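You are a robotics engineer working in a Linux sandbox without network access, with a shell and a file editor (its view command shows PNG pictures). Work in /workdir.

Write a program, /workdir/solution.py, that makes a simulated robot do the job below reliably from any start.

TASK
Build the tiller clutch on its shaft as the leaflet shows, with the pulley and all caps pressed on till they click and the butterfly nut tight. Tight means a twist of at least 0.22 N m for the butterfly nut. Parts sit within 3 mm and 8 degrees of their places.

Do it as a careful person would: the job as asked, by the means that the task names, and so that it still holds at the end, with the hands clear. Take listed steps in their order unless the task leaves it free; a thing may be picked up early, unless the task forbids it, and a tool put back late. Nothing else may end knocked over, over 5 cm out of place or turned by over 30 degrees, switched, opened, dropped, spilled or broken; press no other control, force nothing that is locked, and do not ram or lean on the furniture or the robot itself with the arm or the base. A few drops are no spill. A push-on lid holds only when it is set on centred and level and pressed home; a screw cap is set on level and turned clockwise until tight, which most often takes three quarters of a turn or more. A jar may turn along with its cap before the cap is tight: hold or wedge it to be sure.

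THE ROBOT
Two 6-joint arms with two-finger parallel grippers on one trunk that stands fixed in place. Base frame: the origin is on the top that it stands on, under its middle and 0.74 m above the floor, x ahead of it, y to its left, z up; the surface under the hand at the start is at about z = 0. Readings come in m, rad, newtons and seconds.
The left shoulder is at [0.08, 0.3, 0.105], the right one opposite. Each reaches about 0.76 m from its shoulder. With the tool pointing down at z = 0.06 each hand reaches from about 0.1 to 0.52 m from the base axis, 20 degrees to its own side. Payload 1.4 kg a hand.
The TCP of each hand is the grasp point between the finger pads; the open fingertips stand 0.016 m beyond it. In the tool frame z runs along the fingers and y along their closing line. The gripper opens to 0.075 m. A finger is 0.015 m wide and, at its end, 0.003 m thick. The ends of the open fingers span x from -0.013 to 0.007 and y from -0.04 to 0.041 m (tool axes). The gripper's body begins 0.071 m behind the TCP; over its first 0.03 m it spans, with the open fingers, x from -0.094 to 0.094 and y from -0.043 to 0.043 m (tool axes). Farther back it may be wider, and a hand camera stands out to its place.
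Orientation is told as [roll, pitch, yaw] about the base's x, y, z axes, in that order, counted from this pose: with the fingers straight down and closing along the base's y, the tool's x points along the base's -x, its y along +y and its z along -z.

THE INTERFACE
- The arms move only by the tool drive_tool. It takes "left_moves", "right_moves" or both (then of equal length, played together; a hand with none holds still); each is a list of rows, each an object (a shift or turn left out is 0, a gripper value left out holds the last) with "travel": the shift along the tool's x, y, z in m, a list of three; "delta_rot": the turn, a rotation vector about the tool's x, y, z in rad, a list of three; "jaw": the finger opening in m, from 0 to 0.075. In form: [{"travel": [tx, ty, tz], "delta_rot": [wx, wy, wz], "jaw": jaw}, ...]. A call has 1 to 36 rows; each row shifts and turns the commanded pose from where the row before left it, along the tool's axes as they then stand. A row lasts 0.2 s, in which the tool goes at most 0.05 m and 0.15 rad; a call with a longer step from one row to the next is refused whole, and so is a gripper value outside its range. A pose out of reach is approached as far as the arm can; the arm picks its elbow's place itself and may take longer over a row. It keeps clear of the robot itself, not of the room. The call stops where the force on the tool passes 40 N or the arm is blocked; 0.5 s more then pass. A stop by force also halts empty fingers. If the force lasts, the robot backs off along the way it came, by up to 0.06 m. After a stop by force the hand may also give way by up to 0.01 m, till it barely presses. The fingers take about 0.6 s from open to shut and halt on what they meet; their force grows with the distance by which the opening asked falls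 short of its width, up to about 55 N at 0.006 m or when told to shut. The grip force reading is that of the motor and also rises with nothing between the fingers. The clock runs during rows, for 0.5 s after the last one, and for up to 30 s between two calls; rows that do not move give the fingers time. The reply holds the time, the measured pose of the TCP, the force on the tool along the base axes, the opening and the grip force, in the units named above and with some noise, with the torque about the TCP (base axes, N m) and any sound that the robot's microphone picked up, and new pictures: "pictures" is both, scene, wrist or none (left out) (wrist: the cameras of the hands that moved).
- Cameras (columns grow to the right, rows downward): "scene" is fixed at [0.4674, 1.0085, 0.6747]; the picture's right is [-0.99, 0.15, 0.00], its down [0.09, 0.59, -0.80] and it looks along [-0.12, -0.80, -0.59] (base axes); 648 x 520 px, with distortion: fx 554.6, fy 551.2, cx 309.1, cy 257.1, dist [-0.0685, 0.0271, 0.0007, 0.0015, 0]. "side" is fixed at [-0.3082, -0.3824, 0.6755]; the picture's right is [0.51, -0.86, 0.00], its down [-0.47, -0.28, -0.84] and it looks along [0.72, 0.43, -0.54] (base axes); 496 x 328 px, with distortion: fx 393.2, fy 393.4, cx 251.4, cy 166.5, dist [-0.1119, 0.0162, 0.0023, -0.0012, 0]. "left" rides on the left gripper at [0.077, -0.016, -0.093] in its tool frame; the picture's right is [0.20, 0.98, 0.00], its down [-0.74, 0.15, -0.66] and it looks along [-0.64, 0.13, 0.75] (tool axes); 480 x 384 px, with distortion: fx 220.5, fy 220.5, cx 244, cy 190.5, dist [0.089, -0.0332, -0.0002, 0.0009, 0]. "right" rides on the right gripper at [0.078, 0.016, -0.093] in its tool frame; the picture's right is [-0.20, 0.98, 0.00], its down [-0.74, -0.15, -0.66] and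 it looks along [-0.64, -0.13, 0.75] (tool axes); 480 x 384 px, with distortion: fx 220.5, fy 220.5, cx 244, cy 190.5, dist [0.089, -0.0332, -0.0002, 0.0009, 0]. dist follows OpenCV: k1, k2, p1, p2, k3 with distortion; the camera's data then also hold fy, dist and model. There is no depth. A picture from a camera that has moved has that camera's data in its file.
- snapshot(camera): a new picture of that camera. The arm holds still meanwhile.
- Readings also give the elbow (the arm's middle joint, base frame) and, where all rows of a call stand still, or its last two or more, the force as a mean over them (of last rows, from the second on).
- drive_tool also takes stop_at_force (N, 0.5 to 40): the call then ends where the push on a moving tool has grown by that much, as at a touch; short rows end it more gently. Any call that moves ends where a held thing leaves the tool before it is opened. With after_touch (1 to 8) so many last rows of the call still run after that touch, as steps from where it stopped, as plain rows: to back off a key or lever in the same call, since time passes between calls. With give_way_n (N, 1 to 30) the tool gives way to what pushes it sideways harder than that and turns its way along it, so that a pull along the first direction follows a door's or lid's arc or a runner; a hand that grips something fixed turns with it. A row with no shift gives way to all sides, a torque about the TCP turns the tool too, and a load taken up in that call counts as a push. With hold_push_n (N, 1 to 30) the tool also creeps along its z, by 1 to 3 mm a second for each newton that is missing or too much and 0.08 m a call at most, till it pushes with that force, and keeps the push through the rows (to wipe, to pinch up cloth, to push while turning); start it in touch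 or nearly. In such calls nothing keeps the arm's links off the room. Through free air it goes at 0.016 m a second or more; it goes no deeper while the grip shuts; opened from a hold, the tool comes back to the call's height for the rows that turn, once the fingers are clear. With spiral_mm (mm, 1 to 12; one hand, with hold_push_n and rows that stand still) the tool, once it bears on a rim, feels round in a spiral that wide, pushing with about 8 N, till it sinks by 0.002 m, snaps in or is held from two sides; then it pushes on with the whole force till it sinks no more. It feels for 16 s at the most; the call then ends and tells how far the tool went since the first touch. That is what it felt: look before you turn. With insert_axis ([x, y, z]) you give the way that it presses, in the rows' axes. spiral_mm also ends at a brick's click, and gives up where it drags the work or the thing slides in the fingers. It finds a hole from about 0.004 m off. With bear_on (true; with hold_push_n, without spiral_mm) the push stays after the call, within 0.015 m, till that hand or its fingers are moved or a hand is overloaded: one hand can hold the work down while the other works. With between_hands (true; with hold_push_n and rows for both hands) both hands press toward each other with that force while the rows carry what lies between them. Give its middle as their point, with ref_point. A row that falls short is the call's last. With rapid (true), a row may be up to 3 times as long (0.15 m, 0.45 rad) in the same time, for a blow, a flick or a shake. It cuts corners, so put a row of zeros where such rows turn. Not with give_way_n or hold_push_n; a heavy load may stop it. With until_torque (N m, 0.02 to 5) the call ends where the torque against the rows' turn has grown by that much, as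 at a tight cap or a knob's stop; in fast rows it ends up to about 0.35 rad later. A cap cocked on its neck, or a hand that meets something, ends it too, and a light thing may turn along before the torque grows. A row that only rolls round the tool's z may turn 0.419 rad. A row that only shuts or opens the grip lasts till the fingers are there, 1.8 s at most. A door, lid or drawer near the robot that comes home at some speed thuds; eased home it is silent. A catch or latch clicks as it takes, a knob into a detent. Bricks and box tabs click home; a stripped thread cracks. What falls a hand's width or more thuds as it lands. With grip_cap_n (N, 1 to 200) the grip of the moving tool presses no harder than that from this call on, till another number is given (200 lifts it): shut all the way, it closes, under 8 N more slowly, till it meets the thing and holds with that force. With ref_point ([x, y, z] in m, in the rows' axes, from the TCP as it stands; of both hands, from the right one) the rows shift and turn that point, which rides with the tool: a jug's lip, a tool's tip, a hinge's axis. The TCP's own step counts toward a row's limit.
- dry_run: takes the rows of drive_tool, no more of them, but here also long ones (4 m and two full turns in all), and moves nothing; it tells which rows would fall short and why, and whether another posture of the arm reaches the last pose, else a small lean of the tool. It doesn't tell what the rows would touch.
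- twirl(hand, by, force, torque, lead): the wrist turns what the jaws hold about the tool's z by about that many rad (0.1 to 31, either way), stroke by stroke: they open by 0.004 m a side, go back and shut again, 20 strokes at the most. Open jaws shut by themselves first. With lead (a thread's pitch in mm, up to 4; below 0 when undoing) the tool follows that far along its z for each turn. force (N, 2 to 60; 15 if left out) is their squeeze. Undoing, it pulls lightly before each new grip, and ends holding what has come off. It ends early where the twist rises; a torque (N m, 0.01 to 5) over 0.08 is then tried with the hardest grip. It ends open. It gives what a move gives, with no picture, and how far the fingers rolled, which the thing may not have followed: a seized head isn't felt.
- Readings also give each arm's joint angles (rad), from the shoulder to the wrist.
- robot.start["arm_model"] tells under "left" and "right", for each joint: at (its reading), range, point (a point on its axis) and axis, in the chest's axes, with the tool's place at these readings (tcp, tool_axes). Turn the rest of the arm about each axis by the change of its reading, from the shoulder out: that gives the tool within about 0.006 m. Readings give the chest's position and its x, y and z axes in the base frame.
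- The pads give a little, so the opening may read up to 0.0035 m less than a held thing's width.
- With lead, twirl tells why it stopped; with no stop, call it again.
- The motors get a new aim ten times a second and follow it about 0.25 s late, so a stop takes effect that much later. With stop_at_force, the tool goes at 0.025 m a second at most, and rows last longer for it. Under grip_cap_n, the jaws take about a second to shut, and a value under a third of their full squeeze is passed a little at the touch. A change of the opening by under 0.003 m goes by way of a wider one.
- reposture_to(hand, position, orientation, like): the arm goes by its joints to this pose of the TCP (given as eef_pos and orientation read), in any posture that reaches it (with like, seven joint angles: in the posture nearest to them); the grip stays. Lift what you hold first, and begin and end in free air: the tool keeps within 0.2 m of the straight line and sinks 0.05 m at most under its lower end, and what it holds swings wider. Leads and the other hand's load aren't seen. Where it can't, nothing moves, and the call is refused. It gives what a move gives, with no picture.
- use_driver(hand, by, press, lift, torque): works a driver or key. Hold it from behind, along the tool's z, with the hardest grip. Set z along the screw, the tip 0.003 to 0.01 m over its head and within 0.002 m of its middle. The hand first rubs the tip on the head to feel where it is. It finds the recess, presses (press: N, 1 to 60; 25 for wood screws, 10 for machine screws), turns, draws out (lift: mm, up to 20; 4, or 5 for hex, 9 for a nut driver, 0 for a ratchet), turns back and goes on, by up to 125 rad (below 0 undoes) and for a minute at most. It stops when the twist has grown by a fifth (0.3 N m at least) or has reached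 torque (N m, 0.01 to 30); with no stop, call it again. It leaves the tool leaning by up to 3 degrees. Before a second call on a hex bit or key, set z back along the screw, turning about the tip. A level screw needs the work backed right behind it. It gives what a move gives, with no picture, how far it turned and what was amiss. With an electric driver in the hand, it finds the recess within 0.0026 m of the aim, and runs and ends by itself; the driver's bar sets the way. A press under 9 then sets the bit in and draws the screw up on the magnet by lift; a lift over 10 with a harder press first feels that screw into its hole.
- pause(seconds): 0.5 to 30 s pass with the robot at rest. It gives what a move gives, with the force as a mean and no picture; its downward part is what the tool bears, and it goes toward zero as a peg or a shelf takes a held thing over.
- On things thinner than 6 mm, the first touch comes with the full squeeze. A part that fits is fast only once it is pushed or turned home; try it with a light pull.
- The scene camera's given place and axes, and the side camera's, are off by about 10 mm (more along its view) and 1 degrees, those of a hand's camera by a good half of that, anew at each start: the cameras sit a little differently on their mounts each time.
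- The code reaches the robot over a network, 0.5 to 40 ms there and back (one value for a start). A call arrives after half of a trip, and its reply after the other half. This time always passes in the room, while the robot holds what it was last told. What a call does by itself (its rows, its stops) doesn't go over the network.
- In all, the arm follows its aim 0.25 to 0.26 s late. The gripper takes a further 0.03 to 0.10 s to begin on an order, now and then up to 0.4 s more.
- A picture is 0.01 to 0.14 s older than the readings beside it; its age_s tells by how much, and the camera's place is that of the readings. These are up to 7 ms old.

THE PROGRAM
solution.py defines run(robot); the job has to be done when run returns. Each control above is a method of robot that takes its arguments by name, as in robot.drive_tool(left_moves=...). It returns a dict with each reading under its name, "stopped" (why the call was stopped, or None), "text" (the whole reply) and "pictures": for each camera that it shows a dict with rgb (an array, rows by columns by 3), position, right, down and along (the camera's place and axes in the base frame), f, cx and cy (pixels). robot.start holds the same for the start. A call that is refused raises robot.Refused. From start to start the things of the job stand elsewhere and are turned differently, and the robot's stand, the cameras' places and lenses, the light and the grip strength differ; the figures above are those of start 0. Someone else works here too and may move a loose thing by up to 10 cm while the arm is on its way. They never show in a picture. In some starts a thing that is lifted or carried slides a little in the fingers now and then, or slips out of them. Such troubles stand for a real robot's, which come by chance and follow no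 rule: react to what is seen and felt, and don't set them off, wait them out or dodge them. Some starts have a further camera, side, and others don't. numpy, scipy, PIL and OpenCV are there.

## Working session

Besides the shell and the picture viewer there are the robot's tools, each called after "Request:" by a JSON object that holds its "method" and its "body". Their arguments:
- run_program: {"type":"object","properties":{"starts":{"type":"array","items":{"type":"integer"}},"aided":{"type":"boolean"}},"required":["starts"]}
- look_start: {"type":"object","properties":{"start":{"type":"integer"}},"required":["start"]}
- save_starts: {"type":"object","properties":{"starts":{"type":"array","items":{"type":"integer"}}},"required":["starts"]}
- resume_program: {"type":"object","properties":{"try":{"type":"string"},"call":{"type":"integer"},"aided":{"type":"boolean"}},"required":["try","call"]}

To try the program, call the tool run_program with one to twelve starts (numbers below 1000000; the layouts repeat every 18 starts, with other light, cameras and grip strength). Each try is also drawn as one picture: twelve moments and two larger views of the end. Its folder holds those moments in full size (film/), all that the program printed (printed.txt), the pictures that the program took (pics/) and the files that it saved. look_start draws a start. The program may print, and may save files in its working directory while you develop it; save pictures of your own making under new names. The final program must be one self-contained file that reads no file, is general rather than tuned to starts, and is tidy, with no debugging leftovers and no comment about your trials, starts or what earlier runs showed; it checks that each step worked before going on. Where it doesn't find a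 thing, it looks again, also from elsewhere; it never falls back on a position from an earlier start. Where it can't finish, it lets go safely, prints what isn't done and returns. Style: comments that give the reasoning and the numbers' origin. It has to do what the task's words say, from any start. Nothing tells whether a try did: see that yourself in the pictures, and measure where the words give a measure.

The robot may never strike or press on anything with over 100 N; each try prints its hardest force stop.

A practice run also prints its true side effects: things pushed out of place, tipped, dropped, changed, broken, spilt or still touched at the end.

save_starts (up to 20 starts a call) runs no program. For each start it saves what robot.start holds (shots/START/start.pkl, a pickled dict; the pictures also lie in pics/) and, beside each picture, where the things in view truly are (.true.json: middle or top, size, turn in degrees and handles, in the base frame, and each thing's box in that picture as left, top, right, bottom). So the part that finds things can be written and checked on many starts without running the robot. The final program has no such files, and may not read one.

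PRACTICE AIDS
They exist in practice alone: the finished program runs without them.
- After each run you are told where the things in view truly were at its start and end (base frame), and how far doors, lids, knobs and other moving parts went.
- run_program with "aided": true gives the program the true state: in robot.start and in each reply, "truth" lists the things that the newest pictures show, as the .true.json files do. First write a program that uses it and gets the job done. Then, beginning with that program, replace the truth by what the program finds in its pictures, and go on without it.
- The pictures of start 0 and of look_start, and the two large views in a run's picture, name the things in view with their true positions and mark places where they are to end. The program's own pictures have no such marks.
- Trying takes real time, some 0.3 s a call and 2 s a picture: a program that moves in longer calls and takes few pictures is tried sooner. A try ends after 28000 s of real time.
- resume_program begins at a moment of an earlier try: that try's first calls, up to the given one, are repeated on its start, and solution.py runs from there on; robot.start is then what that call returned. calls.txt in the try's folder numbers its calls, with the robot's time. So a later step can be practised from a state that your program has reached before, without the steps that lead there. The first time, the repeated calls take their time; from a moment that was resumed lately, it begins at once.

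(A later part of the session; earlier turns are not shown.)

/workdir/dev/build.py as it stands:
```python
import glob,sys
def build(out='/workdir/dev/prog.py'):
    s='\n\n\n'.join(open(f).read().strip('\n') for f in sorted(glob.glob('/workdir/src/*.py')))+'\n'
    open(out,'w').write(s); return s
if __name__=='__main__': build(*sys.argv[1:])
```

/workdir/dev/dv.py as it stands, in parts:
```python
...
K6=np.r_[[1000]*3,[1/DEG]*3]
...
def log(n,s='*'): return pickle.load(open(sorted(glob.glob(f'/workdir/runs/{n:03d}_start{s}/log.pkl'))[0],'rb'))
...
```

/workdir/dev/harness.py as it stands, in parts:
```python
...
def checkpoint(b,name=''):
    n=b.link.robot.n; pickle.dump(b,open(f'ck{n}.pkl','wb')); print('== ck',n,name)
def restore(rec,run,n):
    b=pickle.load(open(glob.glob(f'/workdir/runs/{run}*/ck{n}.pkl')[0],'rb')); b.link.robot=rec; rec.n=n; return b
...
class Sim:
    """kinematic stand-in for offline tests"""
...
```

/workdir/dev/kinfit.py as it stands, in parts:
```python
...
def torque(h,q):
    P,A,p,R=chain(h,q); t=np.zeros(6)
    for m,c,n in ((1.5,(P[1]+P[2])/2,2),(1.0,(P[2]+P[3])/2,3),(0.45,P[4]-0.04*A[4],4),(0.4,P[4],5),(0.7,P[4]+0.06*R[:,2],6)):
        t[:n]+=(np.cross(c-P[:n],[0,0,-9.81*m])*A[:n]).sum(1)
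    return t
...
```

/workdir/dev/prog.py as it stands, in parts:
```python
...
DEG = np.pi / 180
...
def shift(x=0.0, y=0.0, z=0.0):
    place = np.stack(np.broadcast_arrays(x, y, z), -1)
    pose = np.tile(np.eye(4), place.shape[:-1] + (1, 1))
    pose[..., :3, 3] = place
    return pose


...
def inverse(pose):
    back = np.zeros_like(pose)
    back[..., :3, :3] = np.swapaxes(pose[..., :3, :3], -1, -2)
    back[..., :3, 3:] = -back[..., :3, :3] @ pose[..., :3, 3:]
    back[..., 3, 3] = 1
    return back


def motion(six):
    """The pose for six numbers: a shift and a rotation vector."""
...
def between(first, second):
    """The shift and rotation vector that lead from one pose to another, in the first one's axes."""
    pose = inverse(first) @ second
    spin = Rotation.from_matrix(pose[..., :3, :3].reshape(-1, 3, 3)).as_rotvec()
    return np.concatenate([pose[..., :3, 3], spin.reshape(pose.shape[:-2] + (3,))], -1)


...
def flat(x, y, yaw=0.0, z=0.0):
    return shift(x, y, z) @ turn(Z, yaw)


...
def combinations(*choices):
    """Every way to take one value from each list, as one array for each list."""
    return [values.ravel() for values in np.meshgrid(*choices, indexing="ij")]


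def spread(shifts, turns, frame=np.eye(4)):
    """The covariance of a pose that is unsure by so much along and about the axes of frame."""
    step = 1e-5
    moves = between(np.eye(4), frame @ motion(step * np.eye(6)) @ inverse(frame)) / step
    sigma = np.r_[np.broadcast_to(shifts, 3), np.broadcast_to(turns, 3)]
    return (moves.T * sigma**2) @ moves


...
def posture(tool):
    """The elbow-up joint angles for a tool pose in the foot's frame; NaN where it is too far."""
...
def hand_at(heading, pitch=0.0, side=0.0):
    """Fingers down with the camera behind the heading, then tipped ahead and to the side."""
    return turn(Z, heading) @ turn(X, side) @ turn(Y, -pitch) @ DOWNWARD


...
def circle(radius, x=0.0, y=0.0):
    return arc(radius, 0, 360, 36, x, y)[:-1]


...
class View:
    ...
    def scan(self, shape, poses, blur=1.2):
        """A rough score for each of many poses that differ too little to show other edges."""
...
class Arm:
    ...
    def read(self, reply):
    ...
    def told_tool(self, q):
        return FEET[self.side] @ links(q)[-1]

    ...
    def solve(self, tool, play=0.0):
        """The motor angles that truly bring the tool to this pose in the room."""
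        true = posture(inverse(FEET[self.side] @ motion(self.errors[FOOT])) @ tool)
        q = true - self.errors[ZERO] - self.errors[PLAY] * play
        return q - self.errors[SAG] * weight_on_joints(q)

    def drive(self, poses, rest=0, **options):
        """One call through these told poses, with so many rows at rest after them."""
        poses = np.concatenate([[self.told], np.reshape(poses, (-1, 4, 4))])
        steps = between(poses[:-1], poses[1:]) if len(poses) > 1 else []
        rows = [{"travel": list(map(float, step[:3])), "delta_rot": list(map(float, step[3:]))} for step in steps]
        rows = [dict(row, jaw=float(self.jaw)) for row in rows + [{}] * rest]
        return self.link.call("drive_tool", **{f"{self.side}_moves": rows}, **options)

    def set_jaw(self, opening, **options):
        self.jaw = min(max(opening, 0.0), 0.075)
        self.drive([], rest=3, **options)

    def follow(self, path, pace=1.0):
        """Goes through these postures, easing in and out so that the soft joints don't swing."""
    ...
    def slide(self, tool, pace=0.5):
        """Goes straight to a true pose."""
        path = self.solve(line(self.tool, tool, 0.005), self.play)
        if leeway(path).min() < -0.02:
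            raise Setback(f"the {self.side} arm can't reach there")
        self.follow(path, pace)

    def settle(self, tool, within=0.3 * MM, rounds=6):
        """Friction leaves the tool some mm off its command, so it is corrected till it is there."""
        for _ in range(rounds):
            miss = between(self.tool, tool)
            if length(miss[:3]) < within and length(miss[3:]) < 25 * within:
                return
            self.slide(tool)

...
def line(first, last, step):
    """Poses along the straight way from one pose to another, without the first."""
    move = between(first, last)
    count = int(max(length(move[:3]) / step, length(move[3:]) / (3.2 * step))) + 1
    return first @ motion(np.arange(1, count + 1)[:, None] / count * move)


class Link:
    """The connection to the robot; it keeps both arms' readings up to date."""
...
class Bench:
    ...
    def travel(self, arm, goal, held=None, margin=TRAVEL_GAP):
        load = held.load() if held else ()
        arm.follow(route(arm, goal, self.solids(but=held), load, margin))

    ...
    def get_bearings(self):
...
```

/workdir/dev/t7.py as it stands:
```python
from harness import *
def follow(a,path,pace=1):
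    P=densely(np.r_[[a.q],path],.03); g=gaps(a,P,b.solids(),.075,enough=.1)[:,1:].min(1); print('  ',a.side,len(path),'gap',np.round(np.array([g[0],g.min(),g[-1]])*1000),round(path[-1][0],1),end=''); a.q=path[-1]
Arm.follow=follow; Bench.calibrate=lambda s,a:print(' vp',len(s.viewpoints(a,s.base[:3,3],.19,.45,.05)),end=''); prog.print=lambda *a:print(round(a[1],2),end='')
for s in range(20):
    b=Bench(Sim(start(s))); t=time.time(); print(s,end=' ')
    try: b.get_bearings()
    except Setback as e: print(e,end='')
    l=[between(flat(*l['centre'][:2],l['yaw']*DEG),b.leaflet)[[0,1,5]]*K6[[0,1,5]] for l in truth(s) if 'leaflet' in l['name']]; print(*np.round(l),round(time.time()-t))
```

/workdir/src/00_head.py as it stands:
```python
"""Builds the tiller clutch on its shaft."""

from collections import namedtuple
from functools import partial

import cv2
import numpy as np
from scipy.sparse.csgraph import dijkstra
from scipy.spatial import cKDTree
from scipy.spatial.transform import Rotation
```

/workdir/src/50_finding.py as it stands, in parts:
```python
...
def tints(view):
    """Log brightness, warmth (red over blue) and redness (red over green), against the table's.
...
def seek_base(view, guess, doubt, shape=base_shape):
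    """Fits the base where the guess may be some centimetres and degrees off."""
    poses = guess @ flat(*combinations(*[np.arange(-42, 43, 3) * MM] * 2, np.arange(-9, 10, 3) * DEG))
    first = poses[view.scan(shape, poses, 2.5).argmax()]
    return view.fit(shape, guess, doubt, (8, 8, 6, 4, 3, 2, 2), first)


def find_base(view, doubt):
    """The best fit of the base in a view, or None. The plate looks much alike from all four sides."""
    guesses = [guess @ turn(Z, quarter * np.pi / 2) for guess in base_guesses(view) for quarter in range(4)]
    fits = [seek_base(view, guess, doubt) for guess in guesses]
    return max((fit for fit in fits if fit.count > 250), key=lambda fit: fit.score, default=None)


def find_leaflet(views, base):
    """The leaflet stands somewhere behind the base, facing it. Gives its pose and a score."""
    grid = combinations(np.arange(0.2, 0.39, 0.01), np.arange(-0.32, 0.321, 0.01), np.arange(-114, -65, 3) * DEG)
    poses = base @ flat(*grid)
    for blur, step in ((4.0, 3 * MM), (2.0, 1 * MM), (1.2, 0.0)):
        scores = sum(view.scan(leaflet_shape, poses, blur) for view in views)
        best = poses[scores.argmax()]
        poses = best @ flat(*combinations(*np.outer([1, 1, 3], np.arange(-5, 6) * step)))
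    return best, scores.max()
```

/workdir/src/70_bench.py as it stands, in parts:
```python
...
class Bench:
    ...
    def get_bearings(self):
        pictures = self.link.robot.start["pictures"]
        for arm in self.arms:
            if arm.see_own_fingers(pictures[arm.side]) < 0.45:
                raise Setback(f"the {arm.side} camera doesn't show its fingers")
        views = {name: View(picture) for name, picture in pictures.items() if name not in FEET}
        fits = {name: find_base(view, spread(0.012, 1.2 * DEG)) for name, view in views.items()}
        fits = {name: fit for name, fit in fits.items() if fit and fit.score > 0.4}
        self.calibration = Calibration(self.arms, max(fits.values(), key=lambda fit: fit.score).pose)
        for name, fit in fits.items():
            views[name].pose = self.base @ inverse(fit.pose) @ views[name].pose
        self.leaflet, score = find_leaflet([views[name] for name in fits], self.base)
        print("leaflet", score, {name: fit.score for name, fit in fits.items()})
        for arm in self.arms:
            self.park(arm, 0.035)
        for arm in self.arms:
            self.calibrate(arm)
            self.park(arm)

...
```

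```bash
cd /workdir/src
python3 - <<'E'
s=open('50_finding.py').read()
i=s.index('def find_leaflet')
s=s[:i]+'''def find_leaflet(views, base):
    """The leaflet stands somewhere behind the base, facing it. Gives its pose and a score."""
    plain = [copy(view) for view in views]
    for view in plain:
        # Its print has many straight lines, so it is sought in a picture of paper and not paper.
        bright, warm, _ = np.moveaxis(tints(view), 2, 0)
        paper = np.float32(warm > 0.1) * np.clip(bright + 0.3, 0, 1) * 30
        view.colours = cv2.morphologyEx(paper, cv2.MORPH_CLOSE, np.ones((7, 7)))[..., None] * np.float32([1, 0, 0])
    grid = combinations(np.arange(0.23, 0.37, 0.01), np.arange(-0.3, 0.301, 0.01), np.arange(-111, -68, 3) * DEG)
    poses = base @ flat(*grid)
    for blur, step in ((4.0, 3 * MM), (2.0, 1 * MM), (1.2, 0.0)):
        scores = sum(view.scan(leaflet_shape, poses, blur) for view in plain)
        best = poses[scores.argmax()]
        poses = best @ flat(*combinations(*np.outer([1, 1, 3], np.arange(-5, 6) * step)))
    return best, scores.max()
'''
open('50_finding.py','w').write(s)
s=open('70_bench.py').read()
s=s.replace("find_base(view, spread(0.012, 1.2 * DEG))","find_base(view, 1 * DEG)")
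open('70_bench.py','w').write(s)
s=open('50_finding.py').read()
s=s.replace("def find_base(view, doubt):","def find_base(view, aim):").replace("fits = [seek_base(view, guess, doubt) for guess in guesses]","""doubts = [spread(0.012, aim, inverse(guess) @ view.pose) + spread([0.03, 0.03, 0], [0, 0, 0.2]) for guess in guesses]
    fits = [seek_base(view, guess, doubt) for guess, doubt in zip(guesses, doubts)]""")
open('50_finding.py','w').write(s)
s=open('70_bench.py').read()
s=s.replace("""        for name, fit in fits.items():
            views[name].pose = self.base @ inverse(fit.pose) @ views[name].pose
""","""        for name, fit in fits.items():
            view = views[name]
            doubt = spread(0.01, 0.6 * DEG, inverse(self.base) @ view.pose)
            view.pose = self.base @ inverse(view.fit(base_shape, self.base, doubt, first=fit.pose).pose) @ view.pose
""")
open('70_bench.py','w').write(s)
E
sed -i 's/^from functools/from copy import copy\nfrom functools/' 00_head.py; cd ../dev; python3 t7.py | awk '{print $1,$2,$(NF-4),$(NF-3),$(NF-2),$(NF-1)}' | paste - - - 
```

```text
0 0.51 vp 120[-9. 2. 1.]	1 0.6 vp 118[28. 15. 1.]	2 0.4 80[ 2. -4. -0.]
3 0.56 vp 45[-3. 8. -0.]	4 0.19 vp 83[-1. -5. -1.]	5 0.37 vp 51[13. 6. -0.]
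6 0.17 vp 92[-7. -4. -0.]	7 0.3 77[ 4. -6. -0.]	8 0.4 vp 120[-8. -4. 0.]
9 0.46 71[ 14. -10. -1.]	10 0.5 vp 45[10. 0. -1.]	11 0.23 vp 84[20. -4. -1.]
12 0.45 vp 120[14. 9. -1.]	13 0.48 -0.6 vp 51 vp	14 0.22 vp 57[16. -1. -0.]
15 0.4 vp 120[-1. 11. -1.]	16 0.59 vp 77[-16. 8. -0.]	17 0.46 vp 120[13. 3. -0.]
18 0.53 118[ 7. -8. 0.]	19 0.4 110[ 5. 10. -1.]	
```

```bash
cd /workdir; cat > solution.py <<'E'
import sys; sys.path.insert(0,'/workdir/dev')
from harness import *
@guarded
def run(rec):
    b=Bench(rec); b.get_bearings(); checkpoint(b)
    a=b.arms[0]; T=shift(0.2,0.06,0.05)@hand_at(-1.0)
    b.travel(a,a.solve(T)); rec.tag='settle'; a.settle(T,rounds=10)
    for ax in range(3):
        rec.tag=f'step{ax}'
        for s in [1]*8+[-1]*16+[1]*8: a.drive(a.told@shift(*np.eye(3)[ax]*s*.0005))
    rec.tag='settle'; a.settle(T); a.set_jaw(.02)
    a.slide(shift(z=-.026)@T); rec.tag='touch'
    for i in range(20):
        a.drive(a.told@shift(z=.001))
        if a.force[2]>25: break
    a.slide(T)
E
```

```text
(no output)
```

Request:
{"method": "run_program", "body": {"starts": [29], "aided": true}}

```text
start 29: the program ran to its end; ended at 184 s after 172 calls; force stops 0; side effects: none; picture: runs/010_start29/film.png
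truly, at the start (base frame, m): clutch shoe middle [0.196, 0.214, 0.007], turned -21.0 degrees; clutch shoe middle [0.432, 0.045, 0.007], turned 177.0 degrees; clutch shoe middle [0.232, 0.436, 0.007], turned -96.0 degrees; thrust washer middle [0.398, 0.227, 0.023], turned -104.0 degrees; bearing sleeve middle [0.422, -0.181, 0.014], turned 136.0 degrees; clutch drum middle [0.309, -0.168, 0.025], turned -88.0 degrees; top washer middle [0.385, 0.173, 0.023], turned -104.0 degrees; pin cap middle [0.251, 0.325, 0.005], turned 177.0 degrees; pin cap middle [0.332, 0.314, 0.005], turned 143.0 degrees; pin cap middle [0.181, 0.136, 0.005], turned 150.0 degrees; belt pulley middle [0.424, -0.274, 0.009], turned -19.0 degrees; butterfly nut middle [0.211, -0.202, 0.011], turned 60.0 degrees; thread cap middle [0.219, -0.065, 0.007], turned 87.0 degrees; washer peg board middle [0.391, 0.2, 0.014], turned -104.0 degrees; clutch leaflet middle [0.594, 0.173, 0.133], turned -94.0 degrees
truly, at the end (base frame, m): clutch shoe middle [0.196, 0.214, 0.007], turned -21.0 degrees; clutch shoe middle [0.432, 0.045, 0.007], turned 177.0 degrees; clutch shoe middle [0.232, 0.436, 0.007], turned -96.0 degrees; thrust washer middle [0.398, 0.227, 0.023], turned -104.0 degrees; bearing sleeve middle [0.422, -0.181, 0.014], turned 136.0 degrees; clutch drum middle [0.309, -0.168, 0.025], turned -88.0 degrees; top washer middle [0.385, 0.173, 0.023], turned -104.0 degrees; pin cap middle [0.251, 0.325, 0.005], turned 177.0 degrees; pin cap middle [0.332, 0.314, 0.005], turned 143.0 degrees; pin cap middle [0.181, 0.136, 0.005], turned 150.0 degrees; belt pulley middle [0.424, -0.274, 0.009], turned -19.0 degrees; butterfly nut middle [0.211, -0.202, 0.011], turned 60.0 degrees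; thread cap middle [0.219, -0.065, 0.007], turned 87.0 degrees; washer peg board middle [0.391, 0.2, 0.014], turned -104.0 degrees; clutch leaflet middle [0.594, 0.173, 0.133], turned -94.0 degrees
leaflet 0.5101932089136714 {'scene': np.float64(0.6870745657759842), 'side': np.float64(0.7151881389502025)}
left [-11.   -0.1 -11.1   0.4   4.4   0.5] 0.63 383
left [ 4.8  4.9  0.   0.2 -0.1  0.3] 0.67 404
left [-0.2  0.2 -0.4  0.5  0.2  0. ] 0.66 421
left [-0.5 -0.7 -1.  -0.3  0.2  0.1] 0.67 373
left [ 0.2 -0.5 -0.7  0.1 -0.1  0.1] 0.72 358
left [ 1.5  1.6  0.1  0.1 -0.4 -0.1] 0.66 331
left [-0.2 -0.9  1.  -0.6 -0.2 -0. ] 0.69 453
left [ 0.4  0.3 -0.3  0.1  0.3  0.2] 0.61 411
right [-11.5   3.6  -0.1  -0.4  -1.1   0.8] 0.68 386
right [-4.1 -1.4 -5.3 -0.3  0.2  0.6] 0.71 467
right [ 0.1 -0.5 -0.9 -0.2  0.2  0.2] 0.65 396
right [-0.7  0.7 -0.5  0.4  0.2  0.1] 0.65 471
right [ 0.6  0.7  1.  -0.1 -0.1 -0.2] 0.64 432
right [-0.8 -0.1 -0.9 -0.   0.2  0. ] 0.67 372
right [-0.4 -1.   0.  -0.3  0.2 -0.2] 0.65 432
right [-0.   0.2  0.5  0.2 -0.  -0.3] 0.68 337
== ck 36 
{'drive_tool': (156, 134), 'snapshot': (16, 19)} cpu 8
```

```bash
cd /workdir/dev; cat > t8.py <<'E'
from harness import *
import matplotlib; matplotlib.use('Agg'); import matplotlib.pyplot as plt
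L=log(10); b=restore(Sim(0),'010',36); a=b.arms[0]; T=shift(0.2,0.06,0.05)@hand_at(-1.0); O=[]
for r in L[37:]:
    a.read(r); O.append(np.r_[between(T,a.tool)*K6,a.force@T[:3,:3],a.q])
O=np.array(O); f,ax=plt.subplots(4,1,figsize=(14,10))
ax[0].plot(np.where(O[:,:3]>15,O[:,:3]-34,O[:,:3]),'.-'); ax[1].plot(O[:,3:6],'.-'); ax[2].plot(O[:,6:9],'.-'); ax[3].plot(np.clip((O[:,9:]-O[10,9:])/DEG,-2,2),'.-')
for x in ax: x.grid(); x.legend('123456')
plt.tight_layout(); plt.savefig('../view/a.png',dpi=90)
E
python3 t8.py
```

```text
Traceback (most recent call last):
  File "/workdir/dev/t8.py", line 2, in <module>
    import matplotlib; matplotlib.use('Agg'); import matplotlib.pyplot as plt
    ^^^^^^^^^^^^^^^^^
ModuleNotFoundError: No module named 'matplotlib'
```

```bash
cd /workdir/dev; cat >> dv.py <<'E'
def plot(series,w=1200,h=200,name='a',x=None):
    ims=[]
    for S in series:
        S=np.asarray(S,float).reshape(len(S),-1); im=np.full((h,w,3),255,np.uint8); lo,hi=np.nanmin(S),np.nanmax(S)+1e-9; st=10**np.floor(np.log10((hi-lo)/3)); st*=5 if (hi-lo)/st>16 else 2 if (hi-lo)/st>8 else 1
        fy=lambda v:h-8-(v-lo)/(hi-lo)*(h-16); xs=40+np.arange(len(S))*(w-50)/len(S)
        for v in np.arange(np.ceil(lo/st),hi/st)*st: cv2.line(im,(0,int(fy(v))),(w,int(fy(v))),(215,)*3); cv2.putText(im,f'{v:.4g}',(0,int(fy(v))+3),0,.35,(0,0,0))
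        for i in range(0,len(S),10): cv2.line(im,(int(xs[i]),0),(int(xs[i]),h),(215,)*3); cv2.putText(im,str(i if x is None else x[i]),(int(xs[i]),h-1),0,.3,(0,0,0))
        for c,col in zip(S.T,[(255,0,0),(0,160,0),(0,0,255),(220,160,0),(200,0,200),(0,180,180)]):
            P=np.int32(np.c_[xs,fy(c)]); cv2.polylines(im,[P],False,col,1,cv2.LINE_AA); [cv2.circle(im,tuple(p.tolist()),2,col,-1) for p in P]
        im[0]=0; ims.append(im)
    grid(ims,1,name)
E
cat > t8.py <<'E'
from harness import *
L=log(10); b=restore(Sim(0),'010',36); a=b.arms[0]; T=shift(0.2,0.06,0.05)@hand_at(-1.0); O=[]
for r in L[37:-1]:
    a.read(r); O.append(np.r_[between(T,a.tool)*K6,a.force@T[:3,:3],a.q])
O=np.array(O); plot([np.where(O[:,:3]>15,O[:,:3]-34,O[:,:3]),O[:,3:6],O[:,6:9],np.clip((O[:,9:]-O[10,9:])/DEG,-2,2)])
E
python3 t8.py
```

```text
(no output)
```

View /workdir/view/a.png

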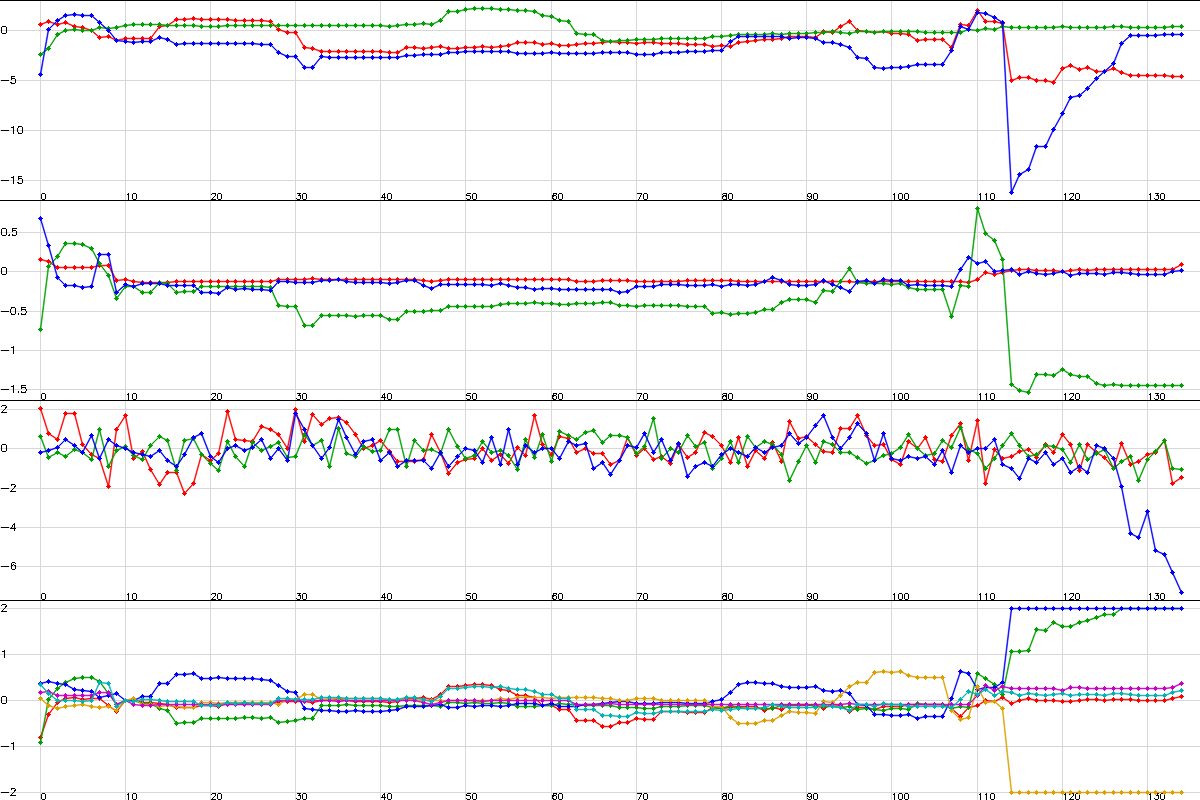

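```bash
cd /workdir/dev; cat >> harness.py <<'E'
def track(L,side):
    a=[x for x in Link(Sim(L[0])).arms if x.side==side][0]; C=a.told.copy(); O=[]
    for i,r in enumerate(L):
        rows=r['args'].get(side+'_moves') if 'args' in r else None
        if rows:
            for w in rows: C=C@motion(w.get('travel',[0]*3)+w.get('delta_rot',[0]*3))
            a.read(r); J=between(a.told_tool(a.q),a.told_tool(a.q+1e-6*np.eye(6)))/1e-6; R=a.told[:3,:3]
            O.append(np.r_[a.q,posture(inverse(FEET[side])@C),-J@np.r_[a.force@R,a.torque@R],i])
    return np.array(O)
E
cat > t8.py <<'E'
from harness import *
O=track(log(10),'left'); print(np.c_[(O[:12,6:12]-O[:12,:6])/DEG,O[:12,12:18]])
O=O[11:-22]
plot([np.c_[(O[:,j]-O[10,j])/DEG,(O[:,6+j]-O[10,j])/DEG,O[:,12+j]] for j in range(6)],h=170)
E
python3 t8.py
```

```text
[[ 0.67 -0.21  0.61  0.01  0.75  0.7   0.03  0.05  0.14  0.11 -0.02 -0.01]
 [-0.64  0.3   0.76 -1.16  0.31 -1.2  -0.    0.13  0.18  0.01 -0.02  0.01]
 [-0.29  0.49 -0.81  0.52 -0.54  0.38 -0.34 -0.09 -0.76 -0.58  0.09 -0.07]
 [-0.13  0.82 -0.86  0.28 -0.47  0.62 -0.37 -0.11 -0.79 -0.54 -0.05  0.12]
 [ 0.27  0.84 -0.27  0.1   0.65  0.6   0.17 -0.05 -0.61 -0.55  0.02  0.09]
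 [-0.04  0.04  0.92 -1.27 -0.46  0.45 -0.02  0.26  0.45  0.18  0.07 -0.03]
 [ 0.34  0.52 -0.51  0.18 -0.3  -0.27 -0.56 -0.59 -1.17 -0.63 -0.01 -0.1 ]
 [ 0.11 -0.26  0.09 -0.14  0.47 -0.32 -0.16  0.23  0.36  0.09 -0.06  0.05]
 [ 0.01 -0.41  0.83 -0.75 -0.2  -0.26  0.01  0.42  0.89  0.38 -0.05  0.05]
 [-0.04  0.01  0.09 -0.11  0.25  0.17  0.25 -0.02 -0.3  -0.24 -0.22  0.07]
 [ 0.4   1.06 -0.14 -0.25  0.29 -0.23 -0.15 -0.09 -0.64 -0.54  0.13 -0.03]
 [ 0.35  1.16 -0.3  -0.26  0.13 -0.29  0.18  0.02 -0.18 -0.15 -0.07 -0.03]]
```

View /workdir/view/a.png

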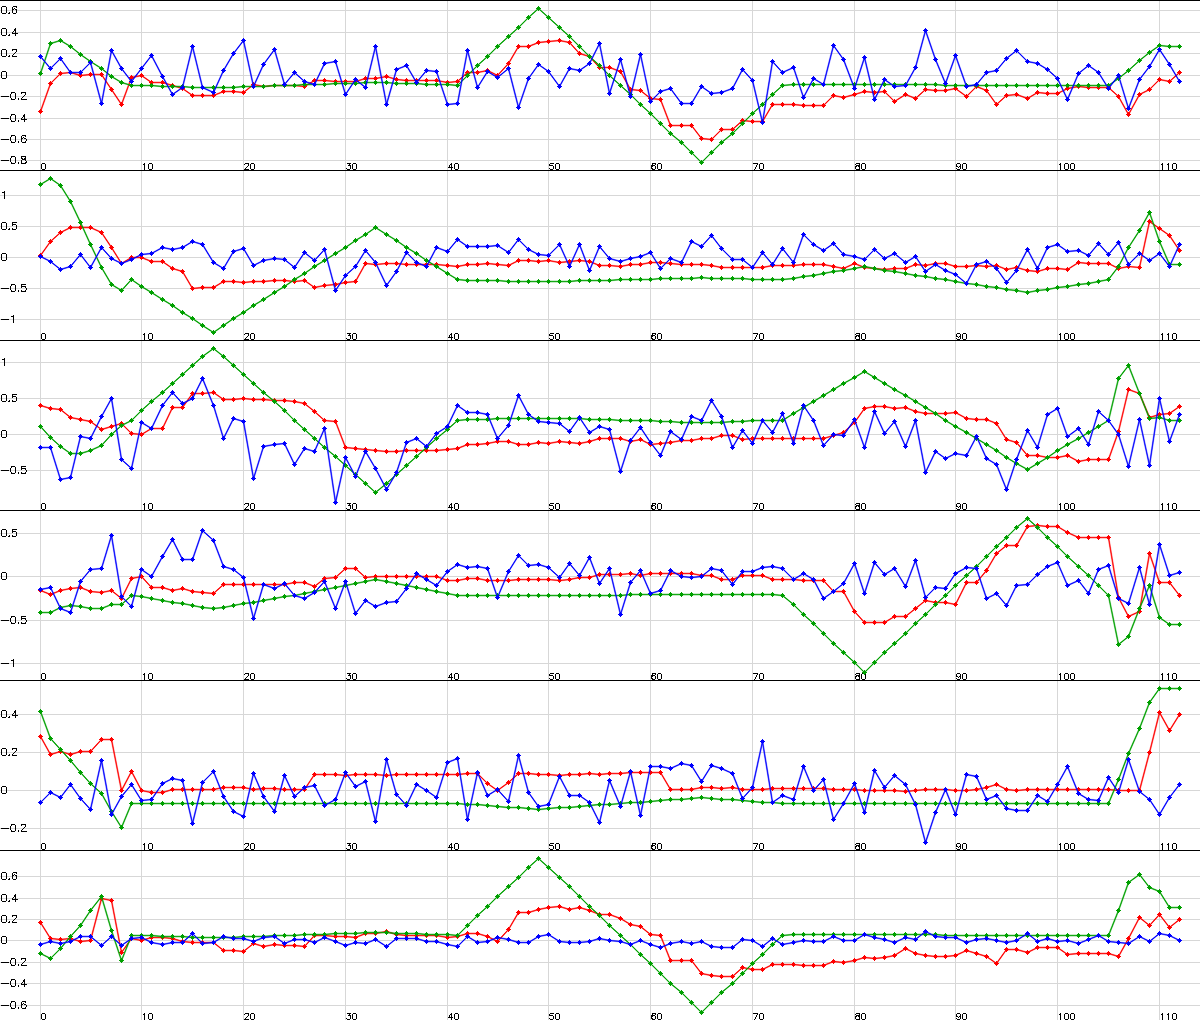

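```bash
cd /workdir; cat > solution.py <<'E'
import sys; sys.path.insert(0,'/workdir/dev')
from harness import *
@guarded
def run(rec):
    b=Bench(rec); a=b.arms[0]; rng=np.random.default_rng(0)
    lag=np.array([.2,.5,.45,.35,.2,.3])*DEG
    for T in (shift(0.33,0.25,0.1)@hand_at(0),shift(0.53,0.25,0.1)@hand_at(0.5,.3)):
        a.follow([a.solve(T)]); g=a.solve(T); up=a.solve(shift(z=.005)@T)-g; sg=np.where(abs(up)>.1*DEG,-np.sign(up),1)
        for mode,(n,hold,s) in enumerate(((3,1,sg),(3,3,sg),(1,1,sg),(3,1,-sg))):
            E=[]
            for i in range(5):
                G=shift(*rng.normal(size=3)*.0005)@T; g=a.solve(G); back=np.maximum(abs(up),.7*DEG)
                rows=[g-s*(lag+back)]*2+[g+s*lag-s*back*(1-(k+1)/n) for k in range(n)]+[g+s*lag]*hold+[g]
                a.drive(a.told_tool(np.array(rows))); E.append(np.r_[between(G,a.tool)[:3]*1000,(a.q-g)/DEG*s])
            E=np.array(E); print(mode,E[0,3:],'2nd',E[1,:3],'rms',np.sqrt((E[2:]**2).mean(0)))
E
cd dev; python3 - <<'E'
from harness import *
for r in log(10)[75:83]: print(r['left_joint angles'],r['left_eef_pos'],r['left_orientation'],r['left_opening'])
E
```

```text
[1.012, 0.234, 0.0, 1.861, 1.091, 1.574, 0.037] [0.2018, 0.0716, 0.0533] [0.003, 0.043, -0.976] 0.075
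[1.012, 0.234, 0.0, 1.861, 1.091, 1.574, 0.037] [0.2018, 0.0716, 0.0533] [0.003, 0.043, -0.976] 0.075
[1.012, 0.234, 0.0, 1.861, 1.091, 1.574, 0.037] [0.2018, 0.0716, 0.0533] [0.003, 0.043, -0.976] 0.075
[1.012, 0.232, 0.0, 1.861, 1.091, 1.574, 0.037] [0.2018, 0.0714, 0.0533] [0.003, 0.042, -0.976] 0.075
[1.012, 0.232, 0.0, 1.861, 1.091, 1.574, 0.037] [0.2018, 0.0715, 0.0533] [0.003, 0.042, -0.976] 0.075
[1.011, 0.232, 0.0, 1.862, 1.091, 1.574, 0.035] [0.2019, 0.0721, 0.053] [0.003, 0.044, -0.975] 0.075
[1.011, 0.232, 0.0, 1.862, 1.091, 1.574, 0.035] [0.2019, 0.0721, 0.053] [0.003, 0.044, -0.975] 0.075
[1.011, 0.232, 0.0, 1.862, 1.091, 1.574, 0.035] [0.2021, 0.0722, 0.0529] [0.004, 0.044, -0.974] 0.075
```

Request:
{"method": "run_program", "body": {"starts": [3,5], "aided": true}}

```text
start 3: the program ran to its end; ended at 81 s after 42 calls; force stops 0; side effects: none; picture: runs/011_start3/film.png
truly, at the start (base frame, m): clutch shoe middle [0.101, -0.014, 0.007], turned -163.0 degrees; clutch shoe middle [0.405, 0.096, 0.007], turned -41.0 degrees; clutch shoe middle [0.517, -0.245, 0.007], turned 20.0 degrees; thrust washer middle [0.463, 0.01, 0.023], turned -87.0 degrees; bearing sleeve middle [0.167, -0.031, 0.014], turned -104.0 degrees; clutch drum middle [0.325, -0.364, 0.025], turned 142.0 degrees; top washer middle [0.466, -0.046, 0.023], turned -87.0 degrees; pin cap middle [0.209, 0.03, 0.005], turned -73.0 degrees; pin cap middle [0.442, -0.112, 0.005], turned 177.0 degrees; pin cap middle [0.343, -0.037, 0.005], turned 31.0 degrees; belt pulley middle [0.337, -0.59, 0.009], turned 49.0 degrees; butterfly nut middle [0.169, -0.354, 0.011], turned 168.0 degrees; thread cap middle [0.302, -0.483, 0.007], turned 125.0 degrees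; washer peg board middle [0.464, -0.018, 0.014], turned -87.0 degrees; clutch leaflet middle [0.676, -0.132, 0.133], turned -88.0 degrees
truly, at the end (base frame, m): clutch shoe middle [0.101, -0.014, 0.007], turned -163.0 degrees; clutch shoe middle [0.405, 0.096, 0.007], turned -41.0 degrees; clutch shoe middle [0.517, -0.245, 0.007], turned 20.0 degrees; thrust washer middle [0.463, 0.01, 0.023], turned -87.0 degrees; bearing sleeve middle [0.167, -0.031, 0.014], turned -104.0 degrees; clutch drum middle [0.325, -0.364, 0.025], turned 142.0 degrees; top washer middle [0.466, -0.046, 0.023], turned -87.0 degrees; pin cap middle [0.209, 0.03, 0.005], turned -73.0 degrees; pin cap middle [0.442, -0.112, 0.005], turned 177.0 degrees; pin cap middle [0.343, -0.037, 0.005], turned 31.0 degrees; belt pulley middle [0.337, -0.59, 0.009], turned 49.0 degrees; butterfly nut middle [0.169, -0.354, 0.011], turned 168.0 degrees; thread cap middle [0.302, -0.483, 0.007], turned 125.0 degrees; washer peg board middle [0.464, -0.018, 0.014], turned -87.0 degrees; clutch leaflet middle [0.676, -0.132, 0.133], turned -88.0 degrees
0 [-0.38 -1.28  0.96  0.46 -0.65 -0.78] 2nd [-1.27 -0.44 -0.5 ] rms [0.33 0.39 1.51 0.04 0.17 0.22 0.27 0.08 0.18]
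1 [ 0.07  0.09 -0.01  0.09 -0.02 -0.21] 2nd [ 0.95 -0.34  0.61] rms [0.44 0.21 1.13 0.05 0.22 0.14 0.12 0.1  0.08]
2 [-0.21  0.15 -0.46 -0.12 -0.1   0.08] 2nd [-0.59 -0.04  0.31] rms [0.79 0.31 0.31 0.1  0.13 0.13 0.12 0.07 0.07]
3 [-0.62 -0.36 -0.33  0.01 -0.34 -0.45] 2nd [ 0.49 -0.08 -0.98] rms [0.39 0.54 0.84 0.11 0.14 0.12 0.13 0.15 0.14]
0 [ 0.07 -0.28  0.03  0.34 -0.21 -0.48] 2nd [1.88 0.36 4.26] rms [0.47 1.13 1.39 0.08 0.27 0.35 0.21 0.26 0.24]
1 [ 0.03 -0.02  0.04  0.16  0.06 -0.07] 2nd [ 0.4  -0.62 -1.01] rms [1.21 0.64 2.2  0.08 0.07 0.52 0.31 0.14 0.22]
2 [-0.14 -0.22  0.18  0.29 -0.15 -0.  ] 2nd [ 1.35 -0.42  1.22] rms [0.47 0.41 0.55 0.05 0.18 0.23 0.24 0.19 0.13]
3 [-0.3  -0.04  0.23  0.44 -0.27 -0.24] 2nd [-1.   -0.47 -0.71] rms [0.69 0.79 1.85 0.05 0.2  0.36 0.19 0.25 0.14]
{'drive_tool': (42, 54)} cpu 0

start 5: the program ran to its end; ended at 81 s after 42 calls; force stops 0; side effects: none; picture: runs/011_start5/film.png
truly, at the start (base frame, m): clutch shoe middle [0.217, -0.166, 0.007], turned 25.0 degrees; clutch shoe middle [0.334, 0.085, 0.007], turned 13.0 degrees; clutch shoe middle [0.311, -0.067, 0.007], turned -156.0 degrees; thrust washer middle [0.46, -0.072, 0.023], turned -78.0 degrees; bearing sleeve middle [0.39, -0.36, 0.014], turned 20.0 degrees; clutch drum middle [0.222, -0.355, 0.025], turned 92.0 degrees; top washer middle [0.472, -0.127, 0.023], turned -78.0 degrees; pin cap middle [0.402, -0.067, 0.005], turned -4.0 degrees; pin cap middle [0.148, -0.016, 0.005], turned -89.0 degrees; belt pulley middle [0.477, -0.26, 0.009], turned 85.0 degrees; butterfly nut middle [0.538, -0.422, 0.011], turned 8.0 degrees; washer peg board middle [0.466, -0.1, 0.014], turned -78.0 degrees; clutch leaflet middle [0.631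, -0.106, 0.133], turned -88.0 degrees
truly, at the end (base frame, m): clutch shoe middle [0.217, -0.166, 0.007], turned 25.0 degrees; clutch shoe middle [0.334, 0.085, 0.007], turned 13.0 degrees; clutch shoe middle [0.311, -0.067, 0.007], turned -156.0 degrees; thrust washer middle [0.46, -0.072, 0.023], turned -78.0 degrees; bearing sleeve middle [0.39, -0.36, 0.014], turned 20.0 degrees; clutch drum middle [0.222, -0.355, 0.025], turned 92.0 degrees; top washer middle [0.472, -0.127, 0.023], turned -78.0 degrees; pin cap middle [0.402, -0.067, 0.005], turned -4.0 degrees; pin cap middle [0.148, -0.016, 0.005], turned -89.0 degrees; belt pulley middle [0.477, -0.26, 0.009], turned 85.0 degrees; butterfly nut middle [0.538, -0.422, 0.011], turned 8.0 degrees; washer peg board middle [0.466, -0.1, 0.014], turned -78.0 degrees; clutch leaflet middle [0.631, -0.106, 0.133], turned -88.0 degrees
0 [-0.52 -1.43  0.68  0.12 -0.67 -0.92] 2nd [-0.25  1.6   2.04] rms [0.85 0.21 1.6  0.1  0.06 0.37 0.34 0.11 0.1 ]
1 [ 0.09  0.12  0.02 -0.07  0.06 -0.31] 2nd [ 0.69 -1.84  0.34] rms [0.87 0.84 0.38 0.21 0.2  0.16 0.19 0.09 0.15]
2 [-0.18 -0.12 -0.35 -0.04  0.03 -0.01] 2nd [ 0.39 -0.26  1.31] rms [0.71 0.52 0.99 0.17 0.23 0.17 0.17 0.07 0.36]
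3 [-0.2  -0.54 -0.01  0.03 -0.31 -0.2 ] 2nd [-0.16  0.07  1.07] rms [0.92 0.48 0.79 0.15 0.11 0.09 0.27 0.08 0.25]
0 [ 0.08 -1.02 -0.47 -0.07 -0.52 -0.81] 2nd [1.11 0.01 1.08] rms [1.26 0.88 1.8  0.08 0.33 0.9  0.55 0.18 0.21]
1 [ 0.04 -0.04 -0.32 -0.23  0.1  -0.35] 2nd [-0.11 -0.79 -0.76] rms [1.6  1.05 1.88 0.04 0.32 0.61 0.18 0.05 0.24]
2 [-0.05 -0.57 -0.33 -0.17  0.    0.35] 2nd [2.25 0.04 5.  ] rms [1.6  0.47 2.74 0.07 0.22 0.43 0.18 0.1  0.1 ]
3 [-0.36 -0.03  0.6   0.32 -0.38 -0.27] 2nd [-0.79  0.75 -0.03] rms [0.59 0.6  0.85 0.16 0.17 0.29 0.27 0.1  0.15]
{'drive_tool': (42, 56)} cpu 0
```

```bash
cd /workdir/runs; ls -la --time-style=full-iso 011*/ | cut -c24-
```

```text
nt    4096 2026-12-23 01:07:26.412009224 +0000 .
nt    4096 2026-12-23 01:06:25.520006313 +0000 ..
nt     868 1970-01-01 00:00:00.000000000 +0000 calls.txt
nt    4096 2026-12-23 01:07:26.404009224 +0000 film
nt 1151398 1970-01-01 00:00:00.000000000 +0000 film.png
nt 2809624 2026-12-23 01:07:20.577322862 +0000 log.pkl
nt    4096 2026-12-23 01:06:26.048976668 +0000 pics
nt     948 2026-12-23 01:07:20.577322862 +0000 printed.txt
nt     943 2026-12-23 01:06:25.524006313 +0000 solution.py



nt    4096 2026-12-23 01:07:26.228009215 +0000 .
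nt    4096 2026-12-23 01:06:25.520006313 +0000 ..
nt     868 1970-01-01 00:00:00.000000000 +0000 calls.txt
nt    4096 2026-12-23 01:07:26.220009215 +0000 film
nt 1259538 1970-01-01 00:00:00.000000000 +0000 film.png
nt 2797729 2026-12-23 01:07:20.330377194 +0000 log.pkl
nt    4096 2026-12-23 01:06:24.456704846 +0000 pics
nt     945 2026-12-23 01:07:20.330377194 +0000 printed.txt
nt     943 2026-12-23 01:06:23.905066654 +0000 solution.py
```

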